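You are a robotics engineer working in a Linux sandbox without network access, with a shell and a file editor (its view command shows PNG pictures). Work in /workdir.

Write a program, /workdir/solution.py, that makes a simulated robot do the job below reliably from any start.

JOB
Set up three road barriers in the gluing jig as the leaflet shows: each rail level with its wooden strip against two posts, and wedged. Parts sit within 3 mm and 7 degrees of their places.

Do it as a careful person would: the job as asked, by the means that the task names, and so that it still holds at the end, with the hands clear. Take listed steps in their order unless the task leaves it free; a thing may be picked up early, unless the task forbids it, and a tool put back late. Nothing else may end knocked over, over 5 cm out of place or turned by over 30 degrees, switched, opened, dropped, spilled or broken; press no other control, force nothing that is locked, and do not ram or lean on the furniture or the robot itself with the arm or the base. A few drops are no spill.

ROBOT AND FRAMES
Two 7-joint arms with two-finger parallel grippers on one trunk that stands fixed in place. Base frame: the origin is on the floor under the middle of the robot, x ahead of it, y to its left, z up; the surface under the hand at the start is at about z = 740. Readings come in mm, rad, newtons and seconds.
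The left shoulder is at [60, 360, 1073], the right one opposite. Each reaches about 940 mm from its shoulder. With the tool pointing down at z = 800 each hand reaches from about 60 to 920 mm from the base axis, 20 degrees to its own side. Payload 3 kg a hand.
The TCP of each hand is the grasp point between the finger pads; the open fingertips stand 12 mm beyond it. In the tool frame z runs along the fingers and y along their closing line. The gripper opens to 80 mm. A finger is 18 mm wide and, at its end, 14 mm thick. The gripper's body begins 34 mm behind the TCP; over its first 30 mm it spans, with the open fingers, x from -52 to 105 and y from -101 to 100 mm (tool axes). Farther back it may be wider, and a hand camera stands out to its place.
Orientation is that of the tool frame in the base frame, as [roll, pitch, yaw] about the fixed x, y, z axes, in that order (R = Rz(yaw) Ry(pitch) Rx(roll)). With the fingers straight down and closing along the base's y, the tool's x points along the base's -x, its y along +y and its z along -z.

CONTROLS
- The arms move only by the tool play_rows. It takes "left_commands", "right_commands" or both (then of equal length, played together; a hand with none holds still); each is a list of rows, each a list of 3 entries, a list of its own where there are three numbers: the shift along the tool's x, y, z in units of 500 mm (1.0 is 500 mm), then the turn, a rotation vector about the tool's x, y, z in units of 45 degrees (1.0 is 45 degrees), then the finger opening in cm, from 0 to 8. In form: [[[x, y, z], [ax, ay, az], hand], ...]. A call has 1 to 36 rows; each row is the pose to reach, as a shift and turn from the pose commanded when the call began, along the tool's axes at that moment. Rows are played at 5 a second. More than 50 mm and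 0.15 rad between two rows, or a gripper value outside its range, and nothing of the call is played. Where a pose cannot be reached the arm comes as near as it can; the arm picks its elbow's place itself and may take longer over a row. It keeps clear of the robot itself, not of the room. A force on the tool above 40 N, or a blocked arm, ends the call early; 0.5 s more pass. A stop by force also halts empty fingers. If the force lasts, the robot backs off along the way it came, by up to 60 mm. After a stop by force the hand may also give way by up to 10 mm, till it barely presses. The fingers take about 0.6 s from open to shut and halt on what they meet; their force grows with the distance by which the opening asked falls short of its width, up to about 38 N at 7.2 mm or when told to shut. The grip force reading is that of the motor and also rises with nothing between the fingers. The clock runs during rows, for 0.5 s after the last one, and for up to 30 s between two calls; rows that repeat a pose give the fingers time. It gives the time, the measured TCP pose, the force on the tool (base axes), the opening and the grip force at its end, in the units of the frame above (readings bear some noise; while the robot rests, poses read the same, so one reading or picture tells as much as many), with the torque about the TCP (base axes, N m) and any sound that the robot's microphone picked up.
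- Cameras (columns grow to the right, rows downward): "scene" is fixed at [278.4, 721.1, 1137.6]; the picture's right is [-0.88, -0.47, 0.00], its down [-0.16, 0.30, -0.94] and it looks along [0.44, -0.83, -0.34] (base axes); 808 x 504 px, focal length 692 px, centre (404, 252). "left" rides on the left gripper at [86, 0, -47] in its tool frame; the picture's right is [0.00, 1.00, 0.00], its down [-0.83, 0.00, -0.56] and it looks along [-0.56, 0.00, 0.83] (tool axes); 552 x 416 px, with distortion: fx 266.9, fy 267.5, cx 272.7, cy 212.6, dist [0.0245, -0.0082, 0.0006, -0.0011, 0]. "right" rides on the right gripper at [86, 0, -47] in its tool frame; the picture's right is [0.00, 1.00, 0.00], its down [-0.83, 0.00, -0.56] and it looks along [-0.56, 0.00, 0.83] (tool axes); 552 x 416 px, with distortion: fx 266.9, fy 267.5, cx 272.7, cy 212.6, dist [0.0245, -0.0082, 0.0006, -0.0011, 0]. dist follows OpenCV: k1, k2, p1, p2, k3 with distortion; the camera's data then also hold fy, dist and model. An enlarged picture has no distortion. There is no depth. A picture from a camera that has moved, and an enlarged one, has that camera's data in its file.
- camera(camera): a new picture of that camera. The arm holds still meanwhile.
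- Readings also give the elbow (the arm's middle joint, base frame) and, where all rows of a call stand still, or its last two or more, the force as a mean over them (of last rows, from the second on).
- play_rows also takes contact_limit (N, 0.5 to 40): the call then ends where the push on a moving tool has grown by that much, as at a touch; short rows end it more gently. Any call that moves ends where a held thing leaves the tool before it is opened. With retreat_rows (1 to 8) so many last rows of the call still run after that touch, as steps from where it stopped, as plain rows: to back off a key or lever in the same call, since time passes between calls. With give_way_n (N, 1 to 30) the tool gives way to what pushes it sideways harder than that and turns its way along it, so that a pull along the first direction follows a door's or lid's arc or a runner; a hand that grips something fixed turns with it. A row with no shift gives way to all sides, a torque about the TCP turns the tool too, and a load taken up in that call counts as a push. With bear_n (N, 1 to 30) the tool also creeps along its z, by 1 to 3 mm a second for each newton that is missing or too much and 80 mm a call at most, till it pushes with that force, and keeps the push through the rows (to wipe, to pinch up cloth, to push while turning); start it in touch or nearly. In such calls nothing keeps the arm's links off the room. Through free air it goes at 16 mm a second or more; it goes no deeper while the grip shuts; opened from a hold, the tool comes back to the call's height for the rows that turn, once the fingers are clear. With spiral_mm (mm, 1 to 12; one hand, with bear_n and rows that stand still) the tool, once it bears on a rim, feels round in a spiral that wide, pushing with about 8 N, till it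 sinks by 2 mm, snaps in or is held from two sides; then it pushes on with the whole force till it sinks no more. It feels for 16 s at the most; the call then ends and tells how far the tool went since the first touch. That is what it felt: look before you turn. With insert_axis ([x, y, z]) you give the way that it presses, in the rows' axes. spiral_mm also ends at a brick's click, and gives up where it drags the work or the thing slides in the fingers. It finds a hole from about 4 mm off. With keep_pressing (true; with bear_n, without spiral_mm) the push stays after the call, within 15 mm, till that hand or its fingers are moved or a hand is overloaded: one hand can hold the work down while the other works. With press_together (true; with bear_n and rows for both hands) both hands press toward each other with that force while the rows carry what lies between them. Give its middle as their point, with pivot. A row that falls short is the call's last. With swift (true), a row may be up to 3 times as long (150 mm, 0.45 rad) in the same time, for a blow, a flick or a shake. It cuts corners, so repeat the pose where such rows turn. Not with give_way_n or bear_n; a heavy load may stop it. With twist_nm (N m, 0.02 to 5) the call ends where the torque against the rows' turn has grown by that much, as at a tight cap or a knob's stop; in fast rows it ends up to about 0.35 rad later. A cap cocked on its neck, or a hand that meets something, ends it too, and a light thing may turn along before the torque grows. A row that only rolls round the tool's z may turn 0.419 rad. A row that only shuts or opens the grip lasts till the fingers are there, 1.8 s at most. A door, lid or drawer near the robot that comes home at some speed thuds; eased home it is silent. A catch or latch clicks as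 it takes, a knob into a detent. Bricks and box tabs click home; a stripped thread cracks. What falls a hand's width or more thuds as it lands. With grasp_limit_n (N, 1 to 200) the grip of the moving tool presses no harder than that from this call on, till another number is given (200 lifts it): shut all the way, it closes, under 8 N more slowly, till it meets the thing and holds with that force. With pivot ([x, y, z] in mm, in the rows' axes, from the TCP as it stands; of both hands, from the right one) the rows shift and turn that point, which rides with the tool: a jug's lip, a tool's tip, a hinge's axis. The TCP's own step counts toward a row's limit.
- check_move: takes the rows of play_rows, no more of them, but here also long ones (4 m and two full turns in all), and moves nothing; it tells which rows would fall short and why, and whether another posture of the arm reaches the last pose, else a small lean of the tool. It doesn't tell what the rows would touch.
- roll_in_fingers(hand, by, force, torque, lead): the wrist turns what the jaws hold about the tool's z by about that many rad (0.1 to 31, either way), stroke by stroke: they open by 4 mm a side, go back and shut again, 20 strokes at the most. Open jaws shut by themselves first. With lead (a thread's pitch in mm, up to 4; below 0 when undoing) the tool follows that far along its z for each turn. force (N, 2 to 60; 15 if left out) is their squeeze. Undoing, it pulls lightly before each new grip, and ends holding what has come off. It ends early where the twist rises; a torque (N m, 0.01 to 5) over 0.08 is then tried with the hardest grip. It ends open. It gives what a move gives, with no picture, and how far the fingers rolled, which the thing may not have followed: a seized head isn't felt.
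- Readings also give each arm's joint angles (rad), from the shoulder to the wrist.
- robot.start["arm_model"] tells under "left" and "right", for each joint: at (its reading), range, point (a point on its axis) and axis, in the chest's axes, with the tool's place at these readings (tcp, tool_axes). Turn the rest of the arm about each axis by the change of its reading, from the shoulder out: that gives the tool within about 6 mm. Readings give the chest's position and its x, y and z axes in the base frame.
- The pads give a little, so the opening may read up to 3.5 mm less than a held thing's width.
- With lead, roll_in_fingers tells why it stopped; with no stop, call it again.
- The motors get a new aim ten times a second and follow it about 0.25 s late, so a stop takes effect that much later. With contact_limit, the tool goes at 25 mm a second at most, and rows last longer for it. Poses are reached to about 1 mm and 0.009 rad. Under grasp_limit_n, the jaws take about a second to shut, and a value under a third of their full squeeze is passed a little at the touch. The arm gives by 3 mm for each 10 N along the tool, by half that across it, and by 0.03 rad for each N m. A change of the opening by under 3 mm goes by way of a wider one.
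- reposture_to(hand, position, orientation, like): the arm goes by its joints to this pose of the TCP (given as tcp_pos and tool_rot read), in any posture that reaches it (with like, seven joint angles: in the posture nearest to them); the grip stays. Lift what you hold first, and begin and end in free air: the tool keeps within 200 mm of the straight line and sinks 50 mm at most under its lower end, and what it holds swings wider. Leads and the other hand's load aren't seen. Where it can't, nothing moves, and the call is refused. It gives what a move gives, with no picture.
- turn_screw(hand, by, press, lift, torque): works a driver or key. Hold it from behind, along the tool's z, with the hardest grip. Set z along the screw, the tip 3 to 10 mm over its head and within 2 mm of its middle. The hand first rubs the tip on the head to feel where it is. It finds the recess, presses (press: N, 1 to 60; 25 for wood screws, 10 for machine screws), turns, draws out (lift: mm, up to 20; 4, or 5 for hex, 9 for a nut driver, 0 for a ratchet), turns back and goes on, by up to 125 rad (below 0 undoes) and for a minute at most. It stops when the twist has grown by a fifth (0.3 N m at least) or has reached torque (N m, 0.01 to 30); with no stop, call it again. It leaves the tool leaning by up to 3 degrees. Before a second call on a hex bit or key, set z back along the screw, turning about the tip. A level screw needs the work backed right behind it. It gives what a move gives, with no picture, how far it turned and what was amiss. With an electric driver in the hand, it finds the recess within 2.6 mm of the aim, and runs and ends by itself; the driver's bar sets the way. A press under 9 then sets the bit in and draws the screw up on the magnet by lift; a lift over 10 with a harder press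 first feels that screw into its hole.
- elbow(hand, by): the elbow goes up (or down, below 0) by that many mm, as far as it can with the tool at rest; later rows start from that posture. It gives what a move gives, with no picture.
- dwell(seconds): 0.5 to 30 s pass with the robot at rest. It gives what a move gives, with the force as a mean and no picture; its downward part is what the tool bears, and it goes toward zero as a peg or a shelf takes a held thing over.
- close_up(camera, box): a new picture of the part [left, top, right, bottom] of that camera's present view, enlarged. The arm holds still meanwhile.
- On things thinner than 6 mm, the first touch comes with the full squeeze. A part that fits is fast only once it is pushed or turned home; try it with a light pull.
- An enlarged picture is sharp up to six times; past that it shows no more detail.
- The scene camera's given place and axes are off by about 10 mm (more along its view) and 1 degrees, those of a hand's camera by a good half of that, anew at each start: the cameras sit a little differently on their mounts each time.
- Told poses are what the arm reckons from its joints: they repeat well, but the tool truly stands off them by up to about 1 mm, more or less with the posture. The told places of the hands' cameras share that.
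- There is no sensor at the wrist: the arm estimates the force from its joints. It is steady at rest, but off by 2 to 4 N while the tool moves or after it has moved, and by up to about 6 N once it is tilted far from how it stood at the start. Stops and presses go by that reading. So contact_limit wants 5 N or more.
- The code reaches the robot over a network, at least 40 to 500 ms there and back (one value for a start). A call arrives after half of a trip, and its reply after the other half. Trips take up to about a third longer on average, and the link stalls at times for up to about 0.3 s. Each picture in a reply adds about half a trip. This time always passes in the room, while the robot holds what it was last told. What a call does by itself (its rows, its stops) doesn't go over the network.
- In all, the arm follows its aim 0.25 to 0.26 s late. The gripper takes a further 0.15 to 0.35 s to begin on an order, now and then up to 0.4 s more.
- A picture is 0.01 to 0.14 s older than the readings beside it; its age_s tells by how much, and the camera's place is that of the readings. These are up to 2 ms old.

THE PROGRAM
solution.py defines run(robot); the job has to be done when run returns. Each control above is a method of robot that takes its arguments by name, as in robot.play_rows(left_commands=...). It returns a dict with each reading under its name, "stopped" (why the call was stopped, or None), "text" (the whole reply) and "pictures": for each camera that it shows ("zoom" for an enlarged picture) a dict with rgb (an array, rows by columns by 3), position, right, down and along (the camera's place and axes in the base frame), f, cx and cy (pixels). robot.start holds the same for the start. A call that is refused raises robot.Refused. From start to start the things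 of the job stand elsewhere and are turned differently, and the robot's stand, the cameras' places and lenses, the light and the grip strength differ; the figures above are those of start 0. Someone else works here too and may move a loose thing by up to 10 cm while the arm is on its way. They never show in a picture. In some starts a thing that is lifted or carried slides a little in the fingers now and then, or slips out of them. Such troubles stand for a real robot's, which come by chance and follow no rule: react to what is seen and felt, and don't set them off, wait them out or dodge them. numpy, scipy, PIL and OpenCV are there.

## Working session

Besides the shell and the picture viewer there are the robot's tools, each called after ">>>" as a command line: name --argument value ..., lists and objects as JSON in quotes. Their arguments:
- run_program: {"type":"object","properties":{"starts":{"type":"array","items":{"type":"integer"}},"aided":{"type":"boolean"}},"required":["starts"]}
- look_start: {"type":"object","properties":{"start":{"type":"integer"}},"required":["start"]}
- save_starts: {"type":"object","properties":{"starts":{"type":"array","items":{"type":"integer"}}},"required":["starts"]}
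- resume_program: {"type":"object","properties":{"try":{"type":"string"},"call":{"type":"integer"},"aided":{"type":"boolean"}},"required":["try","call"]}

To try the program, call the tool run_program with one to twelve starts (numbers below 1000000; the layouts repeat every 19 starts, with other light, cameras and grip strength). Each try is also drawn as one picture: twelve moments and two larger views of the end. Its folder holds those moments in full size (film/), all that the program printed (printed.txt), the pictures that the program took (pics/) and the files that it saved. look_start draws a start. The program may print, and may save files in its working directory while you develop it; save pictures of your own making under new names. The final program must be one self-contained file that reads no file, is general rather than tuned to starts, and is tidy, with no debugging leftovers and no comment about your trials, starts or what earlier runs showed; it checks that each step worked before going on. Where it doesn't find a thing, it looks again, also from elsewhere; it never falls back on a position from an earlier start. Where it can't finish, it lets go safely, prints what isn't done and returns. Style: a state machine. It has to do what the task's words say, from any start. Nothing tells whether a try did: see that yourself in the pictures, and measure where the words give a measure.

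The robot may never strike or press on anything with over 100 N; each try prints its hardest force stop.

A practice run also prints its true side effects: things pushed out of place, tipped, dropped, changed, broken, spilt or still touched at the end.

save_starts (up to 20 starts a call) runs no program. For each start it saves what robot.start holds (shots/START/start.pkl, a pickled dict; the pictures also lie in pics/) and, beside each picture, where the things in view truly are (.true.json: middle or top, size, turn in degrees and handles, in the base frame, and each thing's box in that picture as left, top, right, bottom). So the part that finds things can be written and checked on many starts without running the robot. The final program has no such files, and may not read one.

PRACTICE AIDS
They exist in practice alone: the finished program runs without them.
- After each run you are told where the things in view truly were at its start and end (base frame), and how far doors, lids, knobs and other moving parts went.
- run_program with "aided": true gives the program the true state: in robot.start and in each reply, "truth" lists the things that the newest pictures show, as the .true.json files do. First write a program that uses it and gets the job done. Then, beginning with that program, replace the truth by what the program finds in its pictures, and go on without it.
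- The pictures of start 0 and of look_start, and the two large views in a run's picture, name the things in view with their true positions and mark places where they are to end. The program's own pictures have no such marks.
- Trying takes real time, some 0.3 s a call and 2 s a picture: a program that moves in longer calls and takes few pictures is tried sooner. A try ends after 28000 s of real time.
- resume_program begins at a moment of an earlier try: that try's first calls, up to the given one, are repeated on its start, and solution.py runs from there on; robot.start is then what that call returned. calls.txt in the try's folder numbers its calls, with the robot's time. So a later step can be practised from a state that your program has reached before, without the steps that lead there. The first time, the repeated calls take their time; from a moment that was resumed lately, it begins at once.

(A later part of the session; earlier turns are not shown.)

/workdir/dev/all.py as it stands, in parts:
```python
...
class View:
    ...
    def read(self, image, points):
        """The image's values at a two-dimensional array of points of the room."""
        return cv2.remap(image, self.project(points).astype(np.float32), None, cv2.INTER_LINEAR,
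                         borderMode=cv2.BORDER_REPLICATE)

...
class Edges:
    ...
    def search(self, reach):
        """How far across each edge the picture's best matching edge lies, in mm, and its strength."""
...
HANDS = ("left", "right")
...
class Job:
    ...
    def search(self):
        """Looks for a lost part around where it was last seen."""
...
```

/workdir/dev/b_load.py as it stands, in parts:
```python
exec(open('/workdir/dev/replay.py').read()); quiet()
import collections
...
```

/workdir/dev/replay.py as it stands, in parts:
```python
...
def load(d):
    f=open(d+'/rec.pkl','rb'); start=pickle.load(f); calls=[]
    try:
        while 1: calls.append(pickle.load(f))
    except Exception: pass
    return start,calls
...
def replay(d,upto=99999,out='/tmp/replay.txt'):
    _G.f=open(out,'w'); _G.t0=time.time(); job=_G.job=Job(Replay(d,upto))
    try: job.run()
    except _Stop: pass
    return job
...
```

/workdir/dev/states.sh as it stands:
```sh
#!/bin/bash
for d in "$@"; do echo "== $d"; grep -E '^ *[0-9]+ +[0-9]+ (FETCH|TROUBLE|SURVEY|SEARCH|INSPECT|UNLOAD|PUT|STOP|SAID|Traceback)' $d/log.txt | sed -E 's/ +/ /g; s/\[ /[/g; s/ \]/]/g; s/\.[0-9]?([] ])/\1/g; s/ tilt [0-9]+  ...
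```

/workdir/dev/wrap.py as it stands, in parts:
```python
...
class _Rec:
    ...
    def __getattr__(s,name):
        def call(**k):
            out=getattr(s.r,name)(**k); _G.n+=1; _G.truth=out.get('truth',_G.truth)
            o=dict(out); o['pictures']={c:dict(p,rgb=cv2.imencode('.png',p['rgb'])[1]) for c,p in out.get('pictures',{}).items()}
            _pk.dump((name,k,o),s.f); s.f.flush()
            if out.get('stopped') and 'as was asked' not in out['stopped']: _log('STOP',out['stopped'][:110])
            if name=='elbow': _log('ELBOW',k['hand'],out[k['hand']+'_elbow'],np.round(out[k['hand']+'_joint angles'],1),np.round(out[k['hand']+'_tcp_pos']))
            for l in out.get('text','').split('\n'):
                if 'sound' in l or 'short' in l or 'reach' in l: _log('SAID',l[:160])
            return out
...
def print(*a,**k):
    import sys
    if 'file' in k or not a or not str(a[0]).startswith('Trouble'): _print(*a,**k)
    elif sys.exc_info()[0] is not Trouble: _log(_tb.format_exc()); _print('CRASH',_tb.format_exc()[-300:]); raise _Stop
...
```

>>> run_program --starts '[5,7,2,8]' --aided true

```text
start 5: the program ran to its end; ended at 1071 s after 580 calls; force stops 0; side effects: none; picture: runs/017_start5/film.png
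truly, at the start (base frame, mm): gluing jig middle [690.0, 30.0, 763.0], turned -90.0 degrees; large barrier post middle [530.0, 355.0, 759.0], turned 175.0 degrees; large barrier post middle [608.0, 290.0, 767.0], turned -30.0 degrees; large barrier rail middle [555.0, -203.0, 749.0], turned -54.0 degrees; red wedge middle [538.0, 186.0, 766.0], turned -81.0 degrees; large barrier post middle [697.0, 349.0, 767.0], turned -73.0 degrees; large barrier post middle [690.0, 286.0, 767.0], turned -85.0 degrees; large barrier rail middle [653.0, -250.0, 764.0], turned -91.0 degrees; red wedge middle [663.0, 199.0, 774.0], turned 102.0 degrees; large barrier post middle [756.0, 364.0, 767.0], turned -84.0 degrees; large barrier post middle [789.0, 270.0, 767.0], turned 157.0 degrees; large barrier rail middle [698.0, -251.0, 764.0], turned -91.0 degrees; red wedge middle [735.0, 182.0, 774.0], turned 83.0 degrees; post board middle [690.0, 288.0, 755.0], turned -87.0 degrees; rail board middle [693.0, -251.0, 754.0], turned -91.0 degrees; green rag middle [677.0, 576.0, 761.0], its own corners [[681.0, 637.0, 742.0], [595.0, 601.0, 742.0], [751.0, 597.0, 764.0], [779.0, 589.0, 741.0]], 24% lying open
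truly, at the end (base frame, mm): gluing jig middle [690.0, 30.0, 763.0], turned -90.0 degrees; large barrier post middle [766.0, -40.0, 776.0], turned 90.0 degrees; large barrier post middle [702.0, -40.0, 776.0], turned -90.0 degrees; large barrier rail middle [623.0, 30.0, 784.0], turned -90.0 degrees; red wedge middle [741.0, 31.0, 783.0], turned -90.0 degrees; large barrier post middle [702.0, 100.0, 776.0], turned -90.0 degrees; large barrier post middle [638.0, -40.0, 776.0], turned -90.0 degrees; large barrier rail middle [751.0, 31.0, 784.0], turned -90.0 degrees; red wedge middle [612.0, 30.0, 783.0], turned -90.0 degrees; large barrier post middle [638.0, 100.0, 776.0], turned -90.0 degrees; large barrier post middle [766.0, 100.0, 776.0], turned 90.0 degrees; large barrier rail middle [687.0, 31.0, 784.0], turned -90.0 degrees; red wedge middle [677.0, 30.0, 783.0], turned -90.0 degrees; rail board middle [693.0, -251.0, 754.0], turned -91.0 degrees; green rag middle [677.0, 576.0, 761.0], its own corners [[681.0, 637.0, 742.0], [595.0, 601.0, 742.0], [751.0, 597.0, 764.0], [779.0, 589.0, 741.0]], 24% lying open
All three barriers are set up and wedged.
real s 861 troubles 1 wall -593

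start 7: the program ran to its end; ended at 1080 s after 694 calls; force stops 0; side effects: none; picture: runs/017_start7/film.png
truly, at the start (base frame, mm): gluing jig middle [640.0, -70.0, 763.0], turned -90.0 degrees; large barrier post middle [517.0, 271.0, 763.0], turned -93.0 degrees; large barrier post middle [460.0, 98.0, 759.0], turned -75.0 degrees; large barrier rail middle [462.0, -299.0, 743.0], turned 89.0 degrees; red wedge middle [590.0, 142.0, 774.0], turned -84.0 degrees; large barrier post middle [639.0, 313.0, 767.0], turned -129.0 degrees; large barrier post middle [640.0, 203.0, 767.0], turned -88.0 degrees; large barrier rail middle [600.0, -339.0, 764.0], turned -88.0 degrees; red wedge middle [670.0, 152.0, 774.0], turned 96.0 degrees; large barrier post middle [780.0, 220.0, 759.0], turned -3.0 degrees; large barrier post middle [710.0, 203.0, 767.0], turned -94.0 degrees; large barrier rail middle [645.0, -337.0, 764.0], turned -88.0 degrees; red wedge middle [743.0, 149.0, 774.0], turned -19.0 degrees; rail board middle [640.0, -337.0, 754.0], turned -88.0 degrees; post board middle [640.0, 205.0, 755.0], turned -90.0 degrees; finished sample barrier middle [718.0, -335.0, 767.0], turned -88.0 degrees
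truly, at the end (base frame, mm): gluing jig middle [640.0, -70.0, 763.0], turned -90.0 degrees; large barrier post middle [588.0, -139.0, 776.0], turned -90.0 degrees; large barrier post middle [716.0, -139.0, 776.0], turned -90.0 degrees; large barrier rail middle [573.0, -70.0, 784.0], turned 90.0 degrees; red wedge middle [690.0, -70.0, 783.0], turned -90.0 degrees; large barrier post middle [716.0, 0.0, 776.0], turned 90.0 degrees; large barrier post middle [652.0, -140.0, 776.0], turned -90.0 degrees; large barrier rail middle [637.0, -70.0, 784.0], turned -90.0 degrees; red wedge middle [562.0, -70.0, 783.0], turned -90.0 degrees; large barrier post middle [588.0, 0.0, 776.0], turned -90.0 degrees; large barrier post middle [652.0, 0.0, 776.0], turned -90.0 degrees; large barrier rail middle [701.0, -70.0, 784.0], turned -90.0 degrees; red wedge middle [627.0, -70.0, 783.0], turned -90.0 degrees; rail board middle [640.0, -337.0, 754.0], turned -88.0 degrees; green rag middle [627.0, 476.0, 761.0], its own corners [[631.0, 537.0, 742.0], [545.0, 501.0, 742.0], [701.0, 497.0, 764.0], [729.0, 489.0, 741.0]], 24% lying open; finished sample barrier middle [718.0, -334.0, 767.0], turned -88.0 degrees
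All three barriers are set up and wedged.
real s 916 troubles 1 wall -689

start 2: the program ran to its end; ended at 913 s after 582 calls; force stops 0; side effects: none; picture: runs/017_start2/film.png
truly, at the start (base frame, mm): gluing jig middle [690.0, -70.0, 763.0], turned -90.0 degrees; large barrier post middle [610.0, 311.0, 767.0], turned 10.0 degrees; large barrier post middle [575.0, 242.0, 765.0], turned -138.0 degrees; large barrier rail middle [563.0, -363.0, 748.0], turned 102.0 degrees; red wedge middle [565.0, 69.0, 747.0], turned 78.0 degrees; large barrier post middle [680.0, 322.0, 765.0], turned 31.0 degrees; large barrier post middle [690.0, 203.0, 767.0], turned -88.0 degrees; large barrier rail middle [649.0, -372.0, 764.0], turned -86.0 degrees; red wedge middle [665.0, 141.0, 774.0], turned -99.0 degrees; large barrier post middle [790.0, 359.0, 759.0], turned -102.0 degrees; large barrier post middle [831.0, 202.0, 759.0], turned -48.0 degrees; large barrier rail middle [694.0, -369.0, 764.0], turned -86.0 degrees; red wedge middle [731.0, 120.0, 774.0], turned 127.0 degrees; post board middle [690.0, 205.0, 755.0], turned -90.0 degrees; finished sample barrier middle [767.0, -364.0, 767.0], turned -86.0 degrees; rail board middle [689.0, -369.0, 754.0], turned -86.0 degrees
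truly, at the end (base frame, mm): gluing jig middle [690.0, -70.0, 763.0], turned -90.0 degrees; large barrier post middle [766.0, 0.0, 776.0], turned -90.0 degrees; large barrier post middle [766.0, -140.0, 776.0], turned -90.0 degrees; large barrier rail middle [623.0, -70.0, 784.0], turned -90.0 degrees; red wedge middle [613.0, -70.0, 783.0], turned -90.0 degrees; large barrier post middle [702.0, -140.0, 776.0], turned -90.0 degrees; large barrier post middle [702.0, 0.0, 776.0], turned -90.0 degrees; large barrier rail middle [687.0, -70.0, 784.0], turned -90.0 degrees; red wedge middle [741.0, -69.0, 783.0], turned -90.0 degrees; large barrier post middle [638.0, 0.0, 776.0], turned -90.0 degrees; large barrier post middle [638.0, -139.0, 776.0], turned -90.0 degrees; large barrier rail middle [751.0, -70.0, 784.0], turned -90.0 degrees; red wedge middle [676.0, -70.0, 783.0], turned -90.0 degrees; rail board middle [689.0, -370.0, 754.0], turned -87.0 degrees; green rag middle [677.0, 476.0, 761.0], its own corners [[681.0, 537.0, 742.0], [595.0, 501.0, 742.0], [751.0, 497.0, 764.0], [779.0, 489.0, 741.0]], 24% lying open; finished sample barrier middle [767.0, -365.0, 767.0], turned -87.0 degrees
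All three barriers are set up and wedged.
real s 771 troubles 0 wall -686

start 8: the program ran to its end; ended at 807 s after 545 calls; force stops 1, the hardest at 40 N; side effects: none; picture: runs/017_start8/film.png
truly, at the start (base frame, mm): gluing jig middle [640.0, -70.0, 763.0], turned -90.0 degrees; large barrier post middle [506.0, 349.0, 759.0], turned 82.0 degrees; large barrier post middle [570.0, 203.0, 767.0], turned -93.0 degrees; large barrier rail middle [477.0, -262.0, 743.0], turned -94.0 degrees; red wedge middle [573.0, 130.0, 774.0], turned -90.0 degrees; large barrier post middle [611.0, 382.0, 759.0], turned -137.0 degrees; large barrier post middle [645.0, 236.0, 767.0], turned 35.0 degrees; large barrier rail middle [603.0, -345.0, 764.0], turned -91.0 degrees; red wedge middle [638.0, 130.0, 774.0], turned -90.0 degrees; large barrier post middle [733.0, 376.0, 759.0], turned -34.0 degrees; large barrier post middle [775.0, 242.0, 759.0], turned -116.0 degrees; large barrier rail middle [648.0, -346.0, 764.0], turned -91.0 degrees; red wedge middle [774.0, 161.0, 766.0], turned -121.0 degrees; finished sample barrier middle [721.0, -347.0, 767.0], turned -91.0 degrees; rail board middle [643.0, -345.0, 754.0], turned -91.0 degrees; post board middle [640.0, 205.0, 755.0], turned -90.0 degrees
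truly, at the end (base frame, mm): gluing jig middle [640.0, -70.0, 763.0], turned -90.0 degrees; large barrier post middle [588.0, -140.0, 776.0], turned -90.0 degrees; large barrier post middle [716.0, -140.0, 776.0], turned -90.0 degrees; large barrier rail middle [573.0, -70.0, 784.0], turned -90.0 degrees; red wedge middle [627.0, -69.0, 783.0], turned -90.0 degrees; large barrier post middle [716.0, 0.0, 776.0], turned 90.0 degrees; large barrier post middle [652.0, -140.0, 776.0], turned -90.0 degrees; large barrier rail middle [701.0, -69.0, 784.0], turned -90.0 degrees; red wedge middle [691.0, -70.0, 783.0], turned -90.0 degrees; large barrier post middle [588.0, 0.0, 776.0], turned -90.0 degrees; large barrier post middle [652.0, 0.0, 776.0], turned 90.0 degrees; large barrier rail middle [637.0, -69.0, 784.0], turned -90.0 degrees; red wedge middle [562.0, -70.0, 783.0], turned -90.0 degrees; rail board middle [643.0, -345.0, 754.0], turned -91.0 degrees; green rag middle [627.0, 476.0, 761.0], its own corners [[631.0, 537.0, 742.0], [545.0, 501.0, 742.0], [701.0, 497.0, 764.0], [729.0, 489.0, 741.0]], 24% lying open; finished sample barrier middle [721.0, -347.0, 767.0], turned -91.0 degrees
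All three barriers are set up and wedged.
real s 762 troubles 0 wall -685
```

```bash
cd /workdir; rm -rf dev/src_v4; cp -r src dev/src_v4; for d in runs/017_*; do echo "== $d elbow calls $(grep -c ELBOW $d/log.txt) untwists $(grep -c untwist $d/log.txt)"; dev/states.sh $d | grep -v -E 'INSPECT|cost [0-9] open' | tail -n +3; done; python3 - <<'EOF'
exec(open('/workdir/dev/replay.py').read())
import re
s,calls=load('runs/017_start8')
for i,(n,k,o) in enumerate(calls):
    F=max(np.linalg.norm(o.get(h+'_force',[0])) for h in HANDS)
    if F>8 or (o.get('stopped') and 'as was asked' not in o['stopped']) or re.search('force above|40 N|knock|thud',o['text']): print(i+1,n,round(F),o.get('stopped'),o['text'][:200].replace('\n',' | '))
EOF
ls runs/017_start8; head -c 600 runs/017_start8/printed.txt
```

```text
== runs/017_start2 elbow calls 7 untwists 12
21 SAID right hand out of reach, approached as far as the arm can: row 1
23 SAID right hand out of reach, approached as far as the arm can: row 1
53 SAID right hand out of reach, approached as far as the arm can: row 1
55 SAID right hand out of reach, approached as far as the arm can: row 1
99 SURVEY
128 SAID right hand out of reach, approached as far as the arm can: row 1
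130 SAID right hand out of reach, approached as far as the arm can: row 1
396 right rail [563 -363 747] tilt 81 yaw -167 d 1 cost 56 open 25 lean 3 place 8 HANDOVER
505 left wedge [565 69 747] tilt 90 yaw -191 d 0 cost 73 open 38 lean 40 place None
531 SEARCH
577 UNLOAD
== runs/017_start5 elbow calls 8 untwists 8
12 SAID right hand out of reach, approached as far as the arm can: row 1
14 SAID right hand out of reach, approached as far as the arm can: row 1
16 SAID right hand out of reach, approached as far as the arm can: row 1
18 SAID right hand out of reach, approached as far as the arm can: row 1
26 SAID right hand out of reach, approached as far as the arm can: row 1
56 SAID right hand out of reach, approached as far as the arm can: row 1
97 SURVEY
187 STOP stopped in row 7 (left hand): the held thing left the tool; the commanded pose is now the measured one
187 TROUBLE the post is no longer in the fingers
201 SEARCH
377 SAID right hand out of reach, approached as far as the arm can: row 1
418 left rail [555 -202 747] tilt 92 yaw 36 d 1 cost 49 open 35 lean 4 place 8 HANDOVER
536 left wedge [663 199 774] d 0 cost 10 open 38 lean 20 place 11
575 UNLOAD
== runs/017_start7 elbow calls 16 untwists 16
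11 SAID right hand out of reach, approached as far as the arm can: row 1
13 SAID right hand out of reach, approached as far as the arm can: row 1
15 SAID right hand out of reach, approached as far as the arm can: row 1
17 SAID right hand out of reach, approached as far as the arm can: row 1
25 SAID right hand out of reach, approached as far as the arm can: row 1
56 SAID right hand out of reach, approached as far as the arm can: row 1
83 SAID right hand out of reach, approached as far as the arm can: row 1
85 SAID right hand out of reach, approached as far as the arm can: row 1
87 SAID right hand out of reach, approached as far as the arm can: row 1
95 SAID right hand out of reach, approached as far as the arm can: row 1
97 SAID right hand out of reach, approached as far as the arm can: row 1
99 SAID right hand out of reach, approached as far as the arm can: row 1
108 SURVEY
134 SAID right hand out of reach, approached as far as the arm can: row 1
136 SAID right hand out of reach, approached as far as the arm can: row 1
138 SAID right hand out of reach, approached as far as the arm can: row 1
382 STOP stopped in row 5 (right hand): the held thing left the tool; the commanded pose is now the measured one
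382 TROUBLE the right arm was stopped: stopped in row 5 (right hand): the held thing left the tool; the commanded pose is now the measured one
395 SEARCH
402 right rail [619 -290 751] tilt 90 yaw -181 d 4 cost 41 open 35 place 7 HANDOVER
404 right rail [617 -289 757] tilt 88 yaw -180 d 1 cost 39 open 35 lean 3 place 7 HANDOVER
456 right rail [461 -298 743] tilt 90 yaw -1 d 0 cost 41 open 35 place 8 HANDOVER
595 right wedge [562 -69 784] d 1 cost 42 open 38 lean 1 place None
692 UNLOAD
== runs/017_start8 elbow calls 7 untwists 8
79 SAID right hand out of reach, approached as far as the arm can: row 1
87 SAID right hand out of reach, approached as far as the arm can: row 1
89 SAID right hand out of reach, approached as far as the arm can: row 1
99 SURVEY
125 SAID right hand out of reach, approached as far as the arm can: row 1
127 SAID right hand out of reach, approached as far as the arm can: row 1
129 SAID right hand out of reach, approached as far as the arm can: row 1
390 right rail [477 -261 743] tilt 90 yaw -3 d 1 cost 51 open 35 place 8 HANDOVER
397 STOP stopped in row 8 (right hand): the force on the tool passed its limit at 40 N (the readings are from after the
543 UNLOAD
397 play_rows 2 stopped in row 8 (right hand): the force on the tool passed its limit at 40 N (the readings are from after the stop); the commanded pose is now the measured one t: 580.4 | left_tcp_pos: [364.3, 513.9, 1058.2] | left_tool_rot: [-3.14, 0.166, 2.183] | left_force: [-0.6, 0.6, -1.1] | left_moment: [-0.07, -0.13, 0.01] | left_grip_width: 79.7 | left_grasp_force: 0.0 | left_join
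398 play_rows 3 None t: 583.2 | left_tcp_pos: [364.3, 513.9, 1058.2] | left_tool_rot: [-3.14, 0.166, 2.183] | left_force: [-0.7, 1.1, -0.5] | left_mean force: [-0.62, 1.03, -0.64] | left_moment: [-0.1, -0.2, 0.0] | left_grip_width: 7
399 play_rows 3 None t: 584.6 | left_tcp_pos: [364.3, 513.9, 1058.2] | left_tool_rot: [-3.14, 0.166, 2.183] | left_force: [-0.4, 1.2, -0.5] | left_mean force: [-0.53, 1.22, -0.46] | left_moment: [-0.11, -0.18, -0.02] | left_grip_widt
400 play_rows 3 None t: 586.2 | left_tcp_pos: [364.3, 513.8, 1058.2] | left_tool_rot: [-3.14, 0.166, 2.183] | left_force: [0.2, 1.2, -0.1] | left_moment: [-0.12, -0.08, -0.01] | left_grip_width: 79.7 | left_grasp_force: 0.0 | left_join
401 play_rows 2 None t: 588.0 | left_tcp_pos: [364.2, 513.9, 1058.2] | left_tool_rot: [-3.14, 0.166, 2.183] | left_force: [0.5, 0.6, 0.5] | left_moment: [-0.05, -0.04, -0.07] | left_grip_width: 79.7 | left_grasp_force: 0.1 | left_joint
402 play_rows 3 None t: 589.7 | left_tcp_pos: [364.2, 514.1, 1058.1] | left_tool_rot: [-3.14, 0.166, 2.183] | left_force: [0.8, 0.5, 0.7] | left_moment: [-0.03, -0.01, -0.04] | left_grip_width: 79.7 | left_grasp_force: 0.0 | left_joint
403 play_rows 3 None t: 591.5 | left_tcp_pos: [364.2, 514.0, 1058.2] | left_tool_rot: [-3.14, 0.166, 2.183] | left_force: [0.3, -0.3, 1.1] | left_moment: [0.02, -0.01, -0.08] | left_grip_width: 79.7 | left_grasp_force: 0.1 | left_joint
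405 play_rows 3 None t: 597.1 | left_tcp_pos: [521.5, 123.7, 1078.0] | left_tool_rot: [2.409, 0.073, 1.637] | left_force: [-1.0, 0.8, 1.7] | left_moment: [-0.23, -0.33, -0.04] | left_grip_width: 79.7 | left_grasp_force: 0.1 | left_join
406 play_rows 2 None t: 599.5 | left_tcp_pos: [425.6, 96.8, 925.1] | left_tool_rot: [2.365, 0.042, 1.611] | left_force: [1.1, 0.0, 1.1] | left_moment: [-0.11, -0.22, 0.02] | left_grip_width: 79.7 | left_grasp_force: 0.1 | left_joint an
407 play_rows 3 None t: 600.9 | left_tcp_pos: [434.3, 46.1, 921.1] | left_tool_rot: [2.365, 0.042, 1.611] | left_force: [-0.4, 0.5, 0.6] | left_moment: [-0.16, -0.3, -0.11] | left_grip_width: 79.7 | left_grasp_force: 0.0 | left_joint a
410 play_rows 3 None t: 604.8 | left_tcp_pos: [434.3, 46.3, 921.0] | left_tool_rot: [2.365, 0.042, 1.609] | left_force: [0.0, 0.6, 0.4] | left_mean force: [-0.1, 0.57, 0.37] | left_moment: [-0.18, -0.3, -0.11] | left_grip_width: 24.2
411 play_rows 2 None t: 607.0 | left_tcp_pos: [458.2, 34.5, 895.8] | left_tool_rot: [2.353, 0.002, 1.581] | left_force: [-0.8, -0.2, 1.0] | left_moment: [-0.17, -0.39, 0.09] | left_grip_width: 24.2 | left_grasp_force: 0.0 | left_joint 
412 play_rows 3 None t: 609.6 | left_tcp_pos: [458.9, 34.7, 895.8] | left_tool_rot: [2.353, 0.0, 1.581] | left_force: [-1.2, 0.1, 0.5] | left_mean force: [-1.17, 0.08, 0.69] | left_moment: [-0.16, -0.46, 0.0] | left_grip_width: 6.2 | l
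413 play_rows 3 None t: 611.0 | left_tcp_pos: [458.9, 34.7, 895.8] | left_tool_rot: [2.353, 0.0, 1.581] | left_force: [-1.2, 0.2, 0.6] | left_mean force: [-1.23, 0.14, 0.55] | left_moment: [-0.15, -0.45, -0.01] | left_grip_width: 6.2
414 play_rows 3 None t: 612.6 | left_tcp_pos: [459.0, 34.7, 895.7] | left_tool_rot: [2.353, 0.0, 1.581] | left_force: [-1.0, 0.1, 0.6] | left_mean force: [-1.1, 0.11, 0.63] | left_moment: [-0.17, -0.42, 0.03] | left_grip_width: 6.2 | l
415 play_rows 3 None t: 613.8 | left_tcp_pos: [459.0, 34.7, 895.8] | left_tool_rot: [2.353, 0.0, 1.581] | left_force: [-0.8, 0.0, 1.0] | left_moment: [-0.15, -0.37, 0.02] | left_grip_width: 6.2 | left_grasp_force: 10.4 | left_joint ang
416 play_rows 3 None t: 615.6 | left_tcp_pos: [459.0, 34.5, 895.7] | left_tool_rot: [2.353, 0.0, 1.581] | left_force: [-0.6, 0.7, 1.1] | left_moment: [-0.15, -0.42, -0.02] | left_grip_width: 6.2 | left_grasp_force: 10.6 | left_joint an
417 play_rows 2 None t: 617.2 | left_tcp_pos: [458.9, 35.2, 895.4] | left_tool_rot: [2.353, 0.0, 1.581] | left_force: [-0.5, 1.0, 1.8] | left_moment: [-0.2, -0.31, -0.13] | left_grip_width: 6.2 | left_grasp_force: 10.6 | left_joint ang
418 play_rows 2 None t: 618.6 | left_tcp_pos: [458.7, 34.8, 895.7] | left_tool_rot: [2.353, 0.0, 1.581] | left_force: [0.1, 0.8, 1.1] | left_moment: [-0.15, -0.33, -0.12] | left_grip_width: 6.2 | left_grasp_force: 10.7 | left_joint ang
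419 play_rows 2 None t: 619.6 | left_tcp_pos: [458.6, 34.4, 895.5] | left_tool_rot: [2.353, 0.0, 1.58] | left_force: [-0.2, 0.0, 1.5] | left_moment: [-0.18, -0.25, -0.04] | left_grip_width: 6.2 | left_grasp_force: 11.2 | left_joint ang
420 play_rows 2 None t: 621.8 | left_tcp_pos: [572.0, -35.4, 904.6] | left_tool_rot: [3.14, -0.004, 1.574] | left_force: [-0.5, 0.6, 1.5] | left_moment: [-0.01, -0.22, -0.01] | left_grip_width: 6.2 | left_grasp_force: 10.5 | left_joint
423 play_rows 3 None t: 629.0 | left_tcp_pos: [571.2, -39.2, 807.5] | left_tool_rot: [-3.138, -0.002, 1.574] | left_force: [0.4, -0.3, 0.5] | left_moment: [0.05, 0.04, 0.04] | left_grip_width: 6.2 | left_grasp_force: 10.6 | left_joint 
426 play_rows 2 stopped in row 4 (left hand): the force on the tool changed by as much as was asked; the commanded pose now lies on the row's line, as far along as the tool got t: 631.6 | left_tcp_pos: [572.0, -38.8, 787.3] | left_tool_rot: [-3.138, -0.003, 1.576] | left_force: [0.3, -0.2, 1.2] | left_moment: [0.0, -0.13, 0.08] | left_grip_width: 6.2 | left_grasp_force: 10.7 | left_joint 
429 play_rows 1 None t: 634.9 | left_tcp_pos: [571.2, -38.7, 827.6] | left_tool_rot: [-3.138, -0.003, 1.574] | left_force: [0.7, -0.7, 0.5] | left_moment: [0.09, -0.04, -0.04] | left_grip_width: 6.2 | left_grasp_force: 10.8 | left_join
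432 play_rows 2 None t: 637.5 | left_tcp_pos: [571.0, -39.2, 807.3] | left_tool_rot: [-3.14, 0.005, 1.576] | left_force: [1.4, 0.1, 0.9] | left_moment: [-0.12, -0.02, 0.2] | left_grip_width: 6.2 | left_grasp_force: 11.4 | left_joint an
435 play_rows 2 stopped in row 4 (left hand): the force on the tool changed by as much as was asked; the commanded pose now lies on the row's line, as far along as the tool got t: 640.6 | left_tcp_pos: [571.7, -39.8, 787.1] | left_tool_rot: [3.136, -0.003, 1.574] | left_force: [1.0, -0.7, 1.1] | left_moment: [0.04, -0.01, 0.16] | left_grip_width: 6.2 | left_grasp_force: 11.0 | left_joint 
438 play_rows 1 None t: 645.0 | left_tcp_pos: [571.6, -38.9, 827.1] | left_tool_rot: [3.136, -0.002, 1.574] | left_force: [-0.1, 0.3, -0.6] | left_moment: [-0.07, -0.15, -0.12] | left_grip_width: 6.2 | left_grasp_force: 10.9 | left_joi
441 play_rows 2 None t: 648.9 | left_tcp_pos: [570.7, -39.6, 807.1] | left_tool_rot: [-3.138, -0.002, 1.574] | left_force: [1.1, 0.5, 0.4] | left_moment: [-0.06, 0.0, 0.03] | left_grip_width: 6.2 | left_grasp_force: 10.6 | left_joint a
444 play_rows 6 None t: 651.6 | left_tcp_pos: [571.9, -39.0, 787.2] | left_tool_rot: [-3.14, 0.007, 1.574] | left_force: [0.6, 1.1, 5.6] | left_moment: [0.0, 0.05, 0.12] | left_grip_width: 6.2 | left_grasp_force: 10.9 | left_joint angl
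447 play_rows 2 None t: 654.6 | left_tcp_pos: [571.9, -39.0, 787.2] | left_tool_rot: [-3.14, 0.007, 1.574] | left_force: [1.7, 0.3, 1.0] | left_mean force: [1.77, 0.27, 1.21] | left_moment: [-0.05, 0.04, 0.09] | left_grip_width: 14.3
448 play_rows 2 None t: 656.4 | left_tcp_pos: [571.8, -38.6, 814.8] | left_tool_rot: [-3.14, 0.007, 1.574] | left_force: [0.1, 0.0, 1.0] | left_moment: [0.07, -0.07, -0.08] | left_grip_width: 14.3 | left_grasp_force: 0.1 | left_joint a
449 play_rows 2 None t: 657.5 | left_tcp_pos: [572.0, -39.0, 850.2] | left_tool_rot: [-3.14, 0.007, 1.574] | left_force: [0.6, 0.5, 0.0] | left_moment: [-0.01, -0.01, -0.01] | left_grip_width: 14.3 | left_grasp_force: 0.0 | left_joint 
450 play_rows 3 None t: 659.7 | left_tcp_pos: [572.1, -38.9, 850.1] | left_tool_rot: [-3.14, 0.007, 1.574] | left_force: [0.3, 0.6, -0.2] | left_mean force: [0.4, 0.63, -0.1] | left_moment: [-0.03, -0.04, 0.0] | left_grip_width: 80.0
453 play_rows 3 None t: 664.4 | left_tcp_pos: [590.7, 299.9, 1059.9] | left_tool_rot: [-3.136, 0.003, 2.614] | left_force: [0.8, 0.6, 1.2] | left_moment: [-0.08, -0.09, 0.03] | left_grip_width: 80.0 | left_grasp_force: 0.0 | left_joint
454 reposture_to 2 None t: 667.6 | left_tcp_pos: [590.1, 300.1, 1059.8] | left_tool_rot: [-3.136, 0.004, 2.62] | left_force: [-0.2, 0.0, 1.0] | left_moment: [0.06, -0.13, 0.1] | left_grip_width: 80.0 | left_grasp_force: 0.1 | left_joint a
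455 play_rows 3 None t: 671.0 | left_tcp_pos: [582.5, -29.6, 970.0] | left_tool_rot: [3.136, -0.077, 2.527] | left_force: [0.5, 0.9, 1.1] | left_moment: [-0.11, -0.03, 0.03] | left_grip_width: 80.0 | left_grasp_force: 0.1 | left_joint 
457 play_rows 3 None t: 676.0 | left_tcp_pos: [382.8, 464.4, 1049.1] | left_tool_rot: [-3.133, 0.15, 2.216] | left_force: [0.0, -0.4, 0.4] | left_moment: [0.03, -0.24, 0.03] | left_grip_width: 80.0 | left_grasp_force: 0.0 | left_joint 
458 play_rows 1 None t: 677.1 | left_tcp_pos: [363.7, 514.0, 1057.4] | left_tool_rot: [3.14, 0.169, 2.187] | left_force: [-0.2, -0.1, 0.8] | left_moment: [-0.12, -0.11, 0.05] | left_grip_width: 80.0 | left_grasp_force: 0.1 | left_joint
459 play_rows 3 None t: 679.0 | left_tcp_pos: [363.1, 514.2, 1057.5] | left_tool_rot: [3.14, 0.168, 2.187] | left_force: [0.0, 0.1, 0.6] | left_moment: [-0.14, -0.16, 0.01] | left_grip_width: 80.0 | left_grasp_force: 0.1 | left_joint a
460 play_rows 2 None t: 680.7 | left_tcp_pos: [363.1, 514.1, 1057.6] | left_tool_rot: [3.14, 0.168, 2.187] | left_force: [-0.2, 0.1, 1.0] | left_moment: [-0.13, -0.12, 0.05] | left_grip_width: 80.0 | left_grasp_force: 0.0 | left_joint 
461 play_rows 2 None t: 681.7 | left_tcp_pos: [362.9, 514.2, 1057.7] | left_tool_rot: [3.14, 0.168, 2.187] | left_force: [-0.2, -0.1, 0.6] | left_moment: [-0.04, -0.1, 0.07] | left_grip_width: 80.0 | left_grasp_force: 0.0 | left_joint 
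463 play_rows 2 None t: 685.8 | left_tcp_pos: [363.3, 514.4, 1057.5] | left_tool_rot: [-3.141, 0.168, 2.178] | left_force: [0.0, 0.1, 0.4] | left_moment: [-0.09, -0.13, -0.1] | left_grip_width: 80.0 | left_grasp_force: 0.0 | left_joint
464 play_rows 1 None t: 687.8 | left_tcp_pos: [363.5, 513.7, 1057.4] | left_tool_rot: [3.14, 0.168, 2.178] | left_force: [-0.1, 0.2, 0.2] | left_moment: [-0.09, -0.16, -0.02] | left_grip_width: 80.0 | left_grasp_force: 0.1 | left_joint
465 play_rows 1 None t: 691.0 | left_tcp_pos: [590.2, 298.5, 1059.7] | left_tool_rot: [3.141, -0.003, 2.62] | left_force: [0.1, 0.4, 0.3] | left_moment: [-0.07, -0.06, 0.0] | left_grip_width: 80.0 | left_grasp_force: 0.0 | left_joint a
466 reposture_to 1 None t: 691.8 | left_tcp_pos: [589.8, 300.1, 1059.9] | left_tool_rot: [3.141, -0.001, 2.62] | left_force: [0.7, 0.2, 0.4] | left_moment: [0.0, -0.05, -0.01] | left_grip_width: 80.0 | left_grasp_force: 0.0 | left_joint a
467 play_rows 2 None t: 694.6 | left_tcp_pos: [637.1, 130.5, 865.6] | left_tool_rot: [-3.142, -0.002, -3.136] | left_force: [0.3, 0.6, 1.7] | left_moment: [-0.16, 0.05, 0.01] | left_grip_width: 80.0 | left_grasp_force: 0.0 | left_joint
469 play_rows 2 None t: 696.9 | left_tcp_pos: [637.1, 130.5, 865.6] | left_tool_rot: [-3.142, 0.0, -3.136] | left_force: [0.2, 0.6, 1.9] | left_mean force: [0.11, 0.57, 1.75] | left_moment: [-0.16, 0.01, 0.01] | left_grip_width: 37.8
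470 play_rows 2 None t: 700.1 | left_tcp_pos: [638.2, 129.1, 800.5] | left_tool_rot: [-3.14, 0.0, -3.136] | left_force: [1.2, 0.1, 0.8] | left_moment: [-0.05, 0.11, 0.15] | left_grip_width: 37.8 | left_grasp_force: 0.1 | left_joint ang
471 play_rows 2 None t: 702.6 | left_tcp_pos: [638.3, 129.1, 800.5] | left_tool_rot: [-3.14, 0.0, -3.136] | left_force: [1.3, 0.2, 0.5] | left_mean force: [1.41, 0.22, 0.58] | left_moment: [-0.1, 0.13, 0.14] | left_grip_width: 23.9 | l
472 play_rows 1 None t: 704.0 | left_tcp_pos: [638.3, 129.1, 800.5] | left_tool_rot: [-3.14, 0.0, -3.136] | left_force: [1.3, 0.2, 0.7] | left_mean force: [1.36, 0.24, 0.65] | left_moment: [-0.09, 0.13, 0.13] | left_grip_width: 23.2 | 
473 play_rows 2 None t: 705.7 | left_tcp_pos: [638.0, 129.3, 826.3] | left_tool_rot: [-3.14, -0.002, -3.136] | left_force: [1.5, 0.3, 0.4] | left_moment: [0.0, 0.1, -0.08] | left_grip_width: 23.2 | left_grasp_force: 20.4 | left_joint a
474 play_rows 2 None t: 707.0 | left_tcp_pos: [637.1, 129.3, 890.4] | left_tool_rot: [-3.142, 0.0, -3.136] | left_force: [1.1, 0.2, 0.9] | left_moment: [-0.05, -0.11, -0.02] | left_grip_width: 23.2 | left_grasp_force: 21.5 | left_joint
475 play_rows 2 None t: 709.5 | left_tcp_pos: [689.6, -69.3, 890.4] | left_tool_rot: [-3.14, -0.002, -3.135] | left_force: [0.9, -0.1, 0.1] | left_moment: [0.01, 0.09, 0.11] | left_grip_width: 23.2 | left_grasp_force: 21.2 | left_joint
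478 play_rows 3 None t: 712.9 | left_tcp_pos: [689.4, -70.2, 835.1] | left_tool_rot: [-3.141, 0.007, -3.135] | left_force: [-0.4, 0.5, 0.5] | left_moment: [-0.16, -0.18, 0.04] | left_grip_width: 23.2 | left_grasp_force: 20.9 | left_joi
481 play_rows 5 None t: 715.4 | left_tcp_pos: [690.5, -70.2, 809.6] | left_tool_rot: [3.14, 0.007, -3.135] | left_force: [-1.0, 1.3, 4.7] | left_moment: [-0.03, -0.01, 0.07] | left_grip_width: 23.2 | left_grasp_force: 21.0 | left_joint
484 play_rows 3 None t: 717.8 | left_tcp_pos: [690.8, -70.1, 807.4] | left_tool_rot: [3.14, 0.007, -3.135] | left_force: [1.5, 0.5, 0.7] | left_mean force: [0.74, 0.61, 1.9] | left_moment: [-0.1, 0.03, 0.0] | left_grip_width: 31.3 | le
485 play_rows 2 None t: 719.6 | left_tcp_pos: [690.7, -70.0, 837.2] | left_tool_rot: [3.14, 0.007, -3.135] | left_force: [1.5, 1.5, 1.1] | left_moment: [-0.19, 0.08, -0.12] | left_grip_width: 31.3 | left_grasp_force: 0.0 | left_joint a
486 play_rows 2 None t: 720.8 | left_tcp_pos: [690.3, -70.0, 872.0] | left_tool_rot: [3.14, 0.007, -3.135] | left_force: [0.2, 1.3, 0.5] | left_moment: [-0.05, -0.07, -0.02] | left_grip_width: 31.3 | left_grasp_force: 0.1 | left_joint 
487 play_rows 2 None t: 722.6 | left_tcp_pos: [690.3, -70.0, 872.0] | left_tool_rot: [3.14, 0.007, -3.135] | left_force: [0.1, 1.2, 0.8] | left_mean force: [0.05, 1.28, 0.75] | left_moment: [-0.02, -0.08, -0.02] | left_grip_width: 79
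490 play_rows 2 None t: 726.2 | left_tcp_pos: [573.6, 131.2, 865.8] | left_tool_rot: [-3.138, 0.003, 3.136] | left_force: [0.5, -0.7, 0.4] | left_moment: [0.11, -0.04, -0.04] | left_grip_width: 79.7 | left_grasp_force: 0.0 | left_joint
492 play_rows 1 None t: 728.2 | left_tcp_pos: [573.6, 131.0, 865.7] | left_tool_rot: [-3.138, 0.003, 3.136] | left_force: [0.5, -0.3, 0.2] | left_mean force: [0.55, -0.4, 0.31] | left_moment: [0.07, -0.05, -0.06] | left_grip_width: 3
493 play_rows 2 None t: 731.4 | left_tcp_pos: [572.9, 129.2, 800.1] | left_tool_rot: [-3.138, 0.004, -3.138] | left_force: [0.8, 0.5, 0.6] | left_moment: [0.0, 0.04, 0.15] | left_grip_width: 38.8 | left_grasp_force: 0.2 | left_joint an
494 play_rows 3 None t: 734.0 | left_tcp_pos: [572.8, 129.1, 800.1] | left_tool_rot: [-3.138, 0.004, -3.138] | left_force: [0.9, 0.7, 0.5] | left_mean force: [0.86, 0.64, 0.58] | left_moment: [-0.03, 0.03, 0.16] | left_grip_width: 23
495 play_rows 3 None t: 735.4 | left_tcp_pos: [572.9, 129.1, 800.1] | left_tool_rot: [-3.138, 0.004, -3.138] | left_force: [0.9, 0.7, 0.5] | left_mean force: [0.88, 0.72, 0.54] | left_moment: [-0.03, 0.03, 0.16] | left_grip_width: 23
496 play_rows 2 None t: 737.0 | left_tcp_pos: [572.6, 129.6, 826.3] | left_tool_rot: [-3.138, 0.004, -3.138] | left_force: [1.1, 0.4, 0.0] | left_moment: [0.01, 0.05, -0.06] | left_grip_width: 23.2 | left_grasp_force: 20.8 | left_joint
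497 play_rows 2 None t: 738.4 | left_tcp_pos: [572.8, 129.3, 890.8] | left_tool_rot: [-3.138, 0.004, -3.138] | left_force: [1.1, 1.0, 0.2] | left_moment: [-0.04, 0.02, -0.08] | left_grip_width: 23.2 | left_grasp_force: 21.2 | left_join
498 play_rows 2 None t: 740.8 | left_tcp_pos: [625.3, -69.4, 889.2] | left_tool_rot: [3.141, 0.0, -3.136] | left_force: [0.2, -0.4, 0.4] | left_moment: [0.06, -0.17, 0.12] | left_grip_width: 23.2 | left_grasp_force: 21.5 | left_joint a
501 play_rows 2 None t: 744.0 | left_tcp_pos: [625.1, -69.8, 837.0] | left_tool_rot: [3.141, 0.0, -3.136] | left_force: [-0.3, 0.3, 0.9] | left_moment: [-0.01, -0.08, 0.11] | left_grip_width: 23.2 | left_grasp_force: 21.3 | left_joint 
504 play_rows 5 None t: 746.5 | left_tcp_pos: [626.6, -70.5, 811.7] | left_tool_rot: [3.141, 0.009, -3.136] | left_force: [-1.5, 1.8, 4.7] | left_moment: [-0.09, -0.01, 0.09] | left_grip_width: 23.2 | left_grasp_force: 21.4 | left_join
507 play_rows 5 None t: 749.4 | left_tcp_pos: [626.5, -70.5, 811.8] | left_tool_rot: [3.14, 0.009, -3.136] | left_force: [0.1, 0.9, 1.0] | left_mean force: [0.16, 0.86, 1.11] | left_moment: [-0.08, -0.07, 0.07] | left_grip_width: 31.
508 play_rows 5 None t: 751.2 | left_tcp_pos: [625.7, -70.1, 839.0] | left_tool_rot: [3.14, 0.009, -3.136] | left_force: [0.5, 0.7, 0.1] | left_moment: [0.05, 0.07, -0.12] | left_grip_width: 31.3 | left_grasp_force: 0.1 | left_joint an
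509 play_rows 3 None t: 752.4 | left_tcp_pos: [625.9, -69.7, 874.0] | left_tool_rot: [3.14, 0.009, -3.136] | left_force: [-0.6, 0.3, 1.1] | left_moment: [-0.04, -0.14, -0.11] | left_grip_width: 31.3 | left_grasp_force: 0.1 | left_joint
510 play_rows 3 None t: 754.6 | left_tcp_pos: [625.9, -69.7, 873.8] | left_tool_rot: [3.14, 0.009, -3.136] | left_force: [-0.7, 0.2, 1.1] | left_mean force: [-0.73, 0.36, 1.12] | left_moment: [-0.05, -0.17, -0.09] | left_grip_width: 
513 play_rows 3 None t: 758.0 | left_tcp_pos: [763.6, 168.3, 857.0] | left_tool_rot: [3.14, 0.162, 2.597] | left_force: [0.1, 0.7, 0.3] | left_moment: [-0.1, -0.23, -0.02] | left_grip_width: 79.4 | left_grasp_force: 0.0 | left_joint an
515 play_rows 2 None t: 760.0 | left_tcp_pos: [763.8, 168.0, 857.8] | left_tool_rot: [3.14, 0.162, 2.597] | left_force: [0.2, 0.6, 0.5] | left_mean force: [0.16, 0.5, 0.3] | left_moment: [-0.12, -0.18, -0.05] | left_grip_width: 37.8 | 
516 play_rows 2 None t: 763.2 | left_tcp_pos: [773.7, 160.1, 794.0] | left_tool_rot: [3.14, 0.164, 2.597] | left_force: [-1.0, -0.1, 0.9] | left_moment: [-0.08, -0.17, 0.14] | left_grip_width: 37.8 | left_grasp_force: 0.0 | left_joint 
517 play_rows 2 None t: 765.8 | left_tcp_pos: [773.9, 160.2, 793.8] | left_tool_rot: [3.14, 0.164, 2.597] | left_force: [-1.0, -0.1, 0.8] | left_mean force: [-0.88, -0.13, 0.81] | left_moment: [-0.09, -0.15, 0.11] | left_grip_width: 
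518 play_rows 2 None t: 767.2 | left_tcp_pos: [773.9, 160.2, 793.8] | left_tool_rot: [3.14, 0.164, 2.597] | left_force: [-0.9, -0.3, 0.8] | left_mean force: [-0.92, -0.18, 0.83] | left_moment: [-0.07, -0.15, 0.1] | left_grip_width: 2
519 play_rows 2 None t: 768.8 | left_tcp_pos: [773.2, 159.6, 818.7] | left_tool_rot: [3.14, 0.162, 2.597] | left_force: [0.2, -0.1, -0.5] | left_moment: [-0.08, -0.03, -0.01] | left_grip_width: 23.2 | left_grasp_force: 21.1 | left_join
520 play_rows 2 None t: 770.2 | left_tcp_pos: [773.5, 160.4, 890.8] | left_tool_rot: [3.14, 0.162, 2.597] | left_force: [-0.2, 0.2, 0.5] | left_moment: [-0.19, -0.12, -0.19] | left_grip_width: 23.2 | left_grasp_force: 21.2 | left_joint
521 play_rows 1 None t: 773.4 | left_tcp_pos: [560.8, -69.9, 890.9] | left_tool_rot: [3.14, 0.174, 3.14] | left_force: [0.2, -0.8, 0.4] | left_moment: [-0.01, -0.09, -0.1] | left_grip_width: 23.2 | left_grasp_force: 20.9 | left_joint a
524 play_rows 2 None t: 777.4 | left_tcp_pos: [560.9, -70.4, 840.6] | left_tool_rot: [3.141, 0.175, -3.135] | left_force: [0.1, 0.2, 0.7] | left_moment: [-0.01, -0.11, -0.02] | left_grip_width: 23.2 | left_grasp_force: 20.7 | left_join
527 play_rows 3 stopped in row 5 (left hand): the force on the tool changed by as much as was asked; the commanded pose now lies on the row's line, as far along as the tool got t: 780.2 | left_tcp_pos: [561.5, -71.1, 814.0] | left_tool_rot: [3.141, 0.175, -3.135] | left_force: [0.6, 0.5, 0.9] | left_moment: [-0.16, -0.07, 0.03] | left_grip_width: 23.2 | left_grasp_force: 21.3 | left_joint
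530 play_rows 2 None t: 782.6 | left_tcp_pos: [561.5, -71.0, 814.0] | left_tool_rot: [3.141, 0.175, -3.135] | left_force: [0.3, 0.4, 0.5] | left_mean force: [0.39, 0.4, 0.64] | left_moment: [-0.15, -0.08, 0.03] | left_grip_width: 31.
531 play_rows 2 None t: 784.4 | left_tcp_pos: [556.1, -70.8, 843.0] | left_tool_rot: [3.141, 0.175, -3.135] | left_force: [-0.4, 1.1, 0.0] | left_moment: [-0.09, -0.26, -0.05] | left_grip_width: 31.3 | left_grasp_force: 0.0 | left_join
532 play_rows 2 None t: 785.5 | left_tcp_pos: [555.8, -70.2, 878.5] | left_tool_rot: [3.141, 0.176, -3.135] | left_force: [1.1, 0.2, 0.8] | left_moment: [0.01, 0.17, 0.05] | left_grip_width: 31.3 | left_grasp_force: 0.1 | left_joint an
533 play_rows 2 None t: 787.5 | left_tcp_pos: [555.8, -70.3, 878.5] | left_tool_rot: [3.141, 0.176, -3.135] | left_force: [1.3, 0.2, 0.9] | left_mean force: [1.34, 0.2, 1.0] | left_moment: [0.01, 0.17, 0.04] | left_grip_width: 80.0 | l
536 play_rows 3 None t: 790.1 | left_tcp_pos: [583.5, -29.9, 971.5] | left_tool_rot: [-3.134, -0.068, 2.527] | left_force: [0.1, 0.8, -0.9] | left_moment: [-0.16, -0.02, -0.02] | left_grip_width: 80.0 | left_grasp_force: 0.1 | left_joi
538 play_rows 2 None t: 795.2 | left_tcp_pos: [382.9, 464.6, 1049.3] | left_tool_rot: [-3.138, 0.154, 2.215] | left_force: [0.0, 0.4, 0.1] | left_moment: [-0.01, -0.12, -0.06] | left_grip_width: 80.0 | left_grasp_force: 0.1 | left_join
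539 play_rows 2 None t: 796.4 | left_tcp_pos: [363.3, 514.6, 1057.2] | left_tool_rot: [3.136, 0.174, 2.178] | left_force: [0.3, 0.2, 0.9] | left_moment: [-0.07, -0.11, 0.14] | left_grip_width: 80.0 | left_grasp_force: 0.1 | left_joint 
540 play_rows 3 None t: 798.2 | left_tcp_pos: [363.0, 514.7, 1057.3] | left_tool_rot: [3.136, 0.172, 2.178] | left_force: [0.1, 0.1, 1.2] | left_moment: [-0.01, -0.01, 0.1] | left_grip_width: 80.0 | left_grasp_force: 0.1 | left_joint a
541 play_rows 6 None t: 800.2 | left_tcp_pos: [363.0, 514.9, 1057.2] | left_tool_rot: [3.136, 0.172, 2.178] | left_force: [0.6, 0.4, 0.9] | left_moment: [-0.02, 0.05, 0.05] | left_grip_width: 80.0 | left_grasp_force: 0.0 | left_joint a
542 play_rows 4 None t: 801.2 | left_tcp_pos: [363.2, 514.3, 1057.1] | left_tool_rot: [3.136, 0.172, 2.178] | left_force: [0.2, 0.2, 1.5] | left_moment: [0.0, 0.0, -0.01] | left_grip_width: 80.0 | left_grasp_force: 0.0 | left_joint ang
544 play_rows 3 None t: 804.6 | left_tcp_pos: [363.5, 514.4, 1056.9] | left_tool_rot: [3.138, 0.174, 2.178] | left_force: [0.5, 0.8, 1.3] | left_moment: [-0.08, 0.0, -0.12] | left_grip_width: 80.0 | left_grasp_force: 0.0 | left_joint a
545 play_rows 3 None t: 806.6 | left_tcp_pos: [363.4, 514.2, 1057.0] | left_tool_rot: [3.136, 0.172, 2.178] | left_force: [-0.1, 0.5, 1.1] | left_moment: [-0.12, -0.06, -0.06] | left_grip_width: 80.0 | left_grasp_force: 0.0 | left_join
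calls.txt
cases.pkl
film
film.png
log.txt
pics
printed.txt
rec.pkl
solution.py
All three barriers are set up and wedged.
real s 762 troubles 0 wall -685
```

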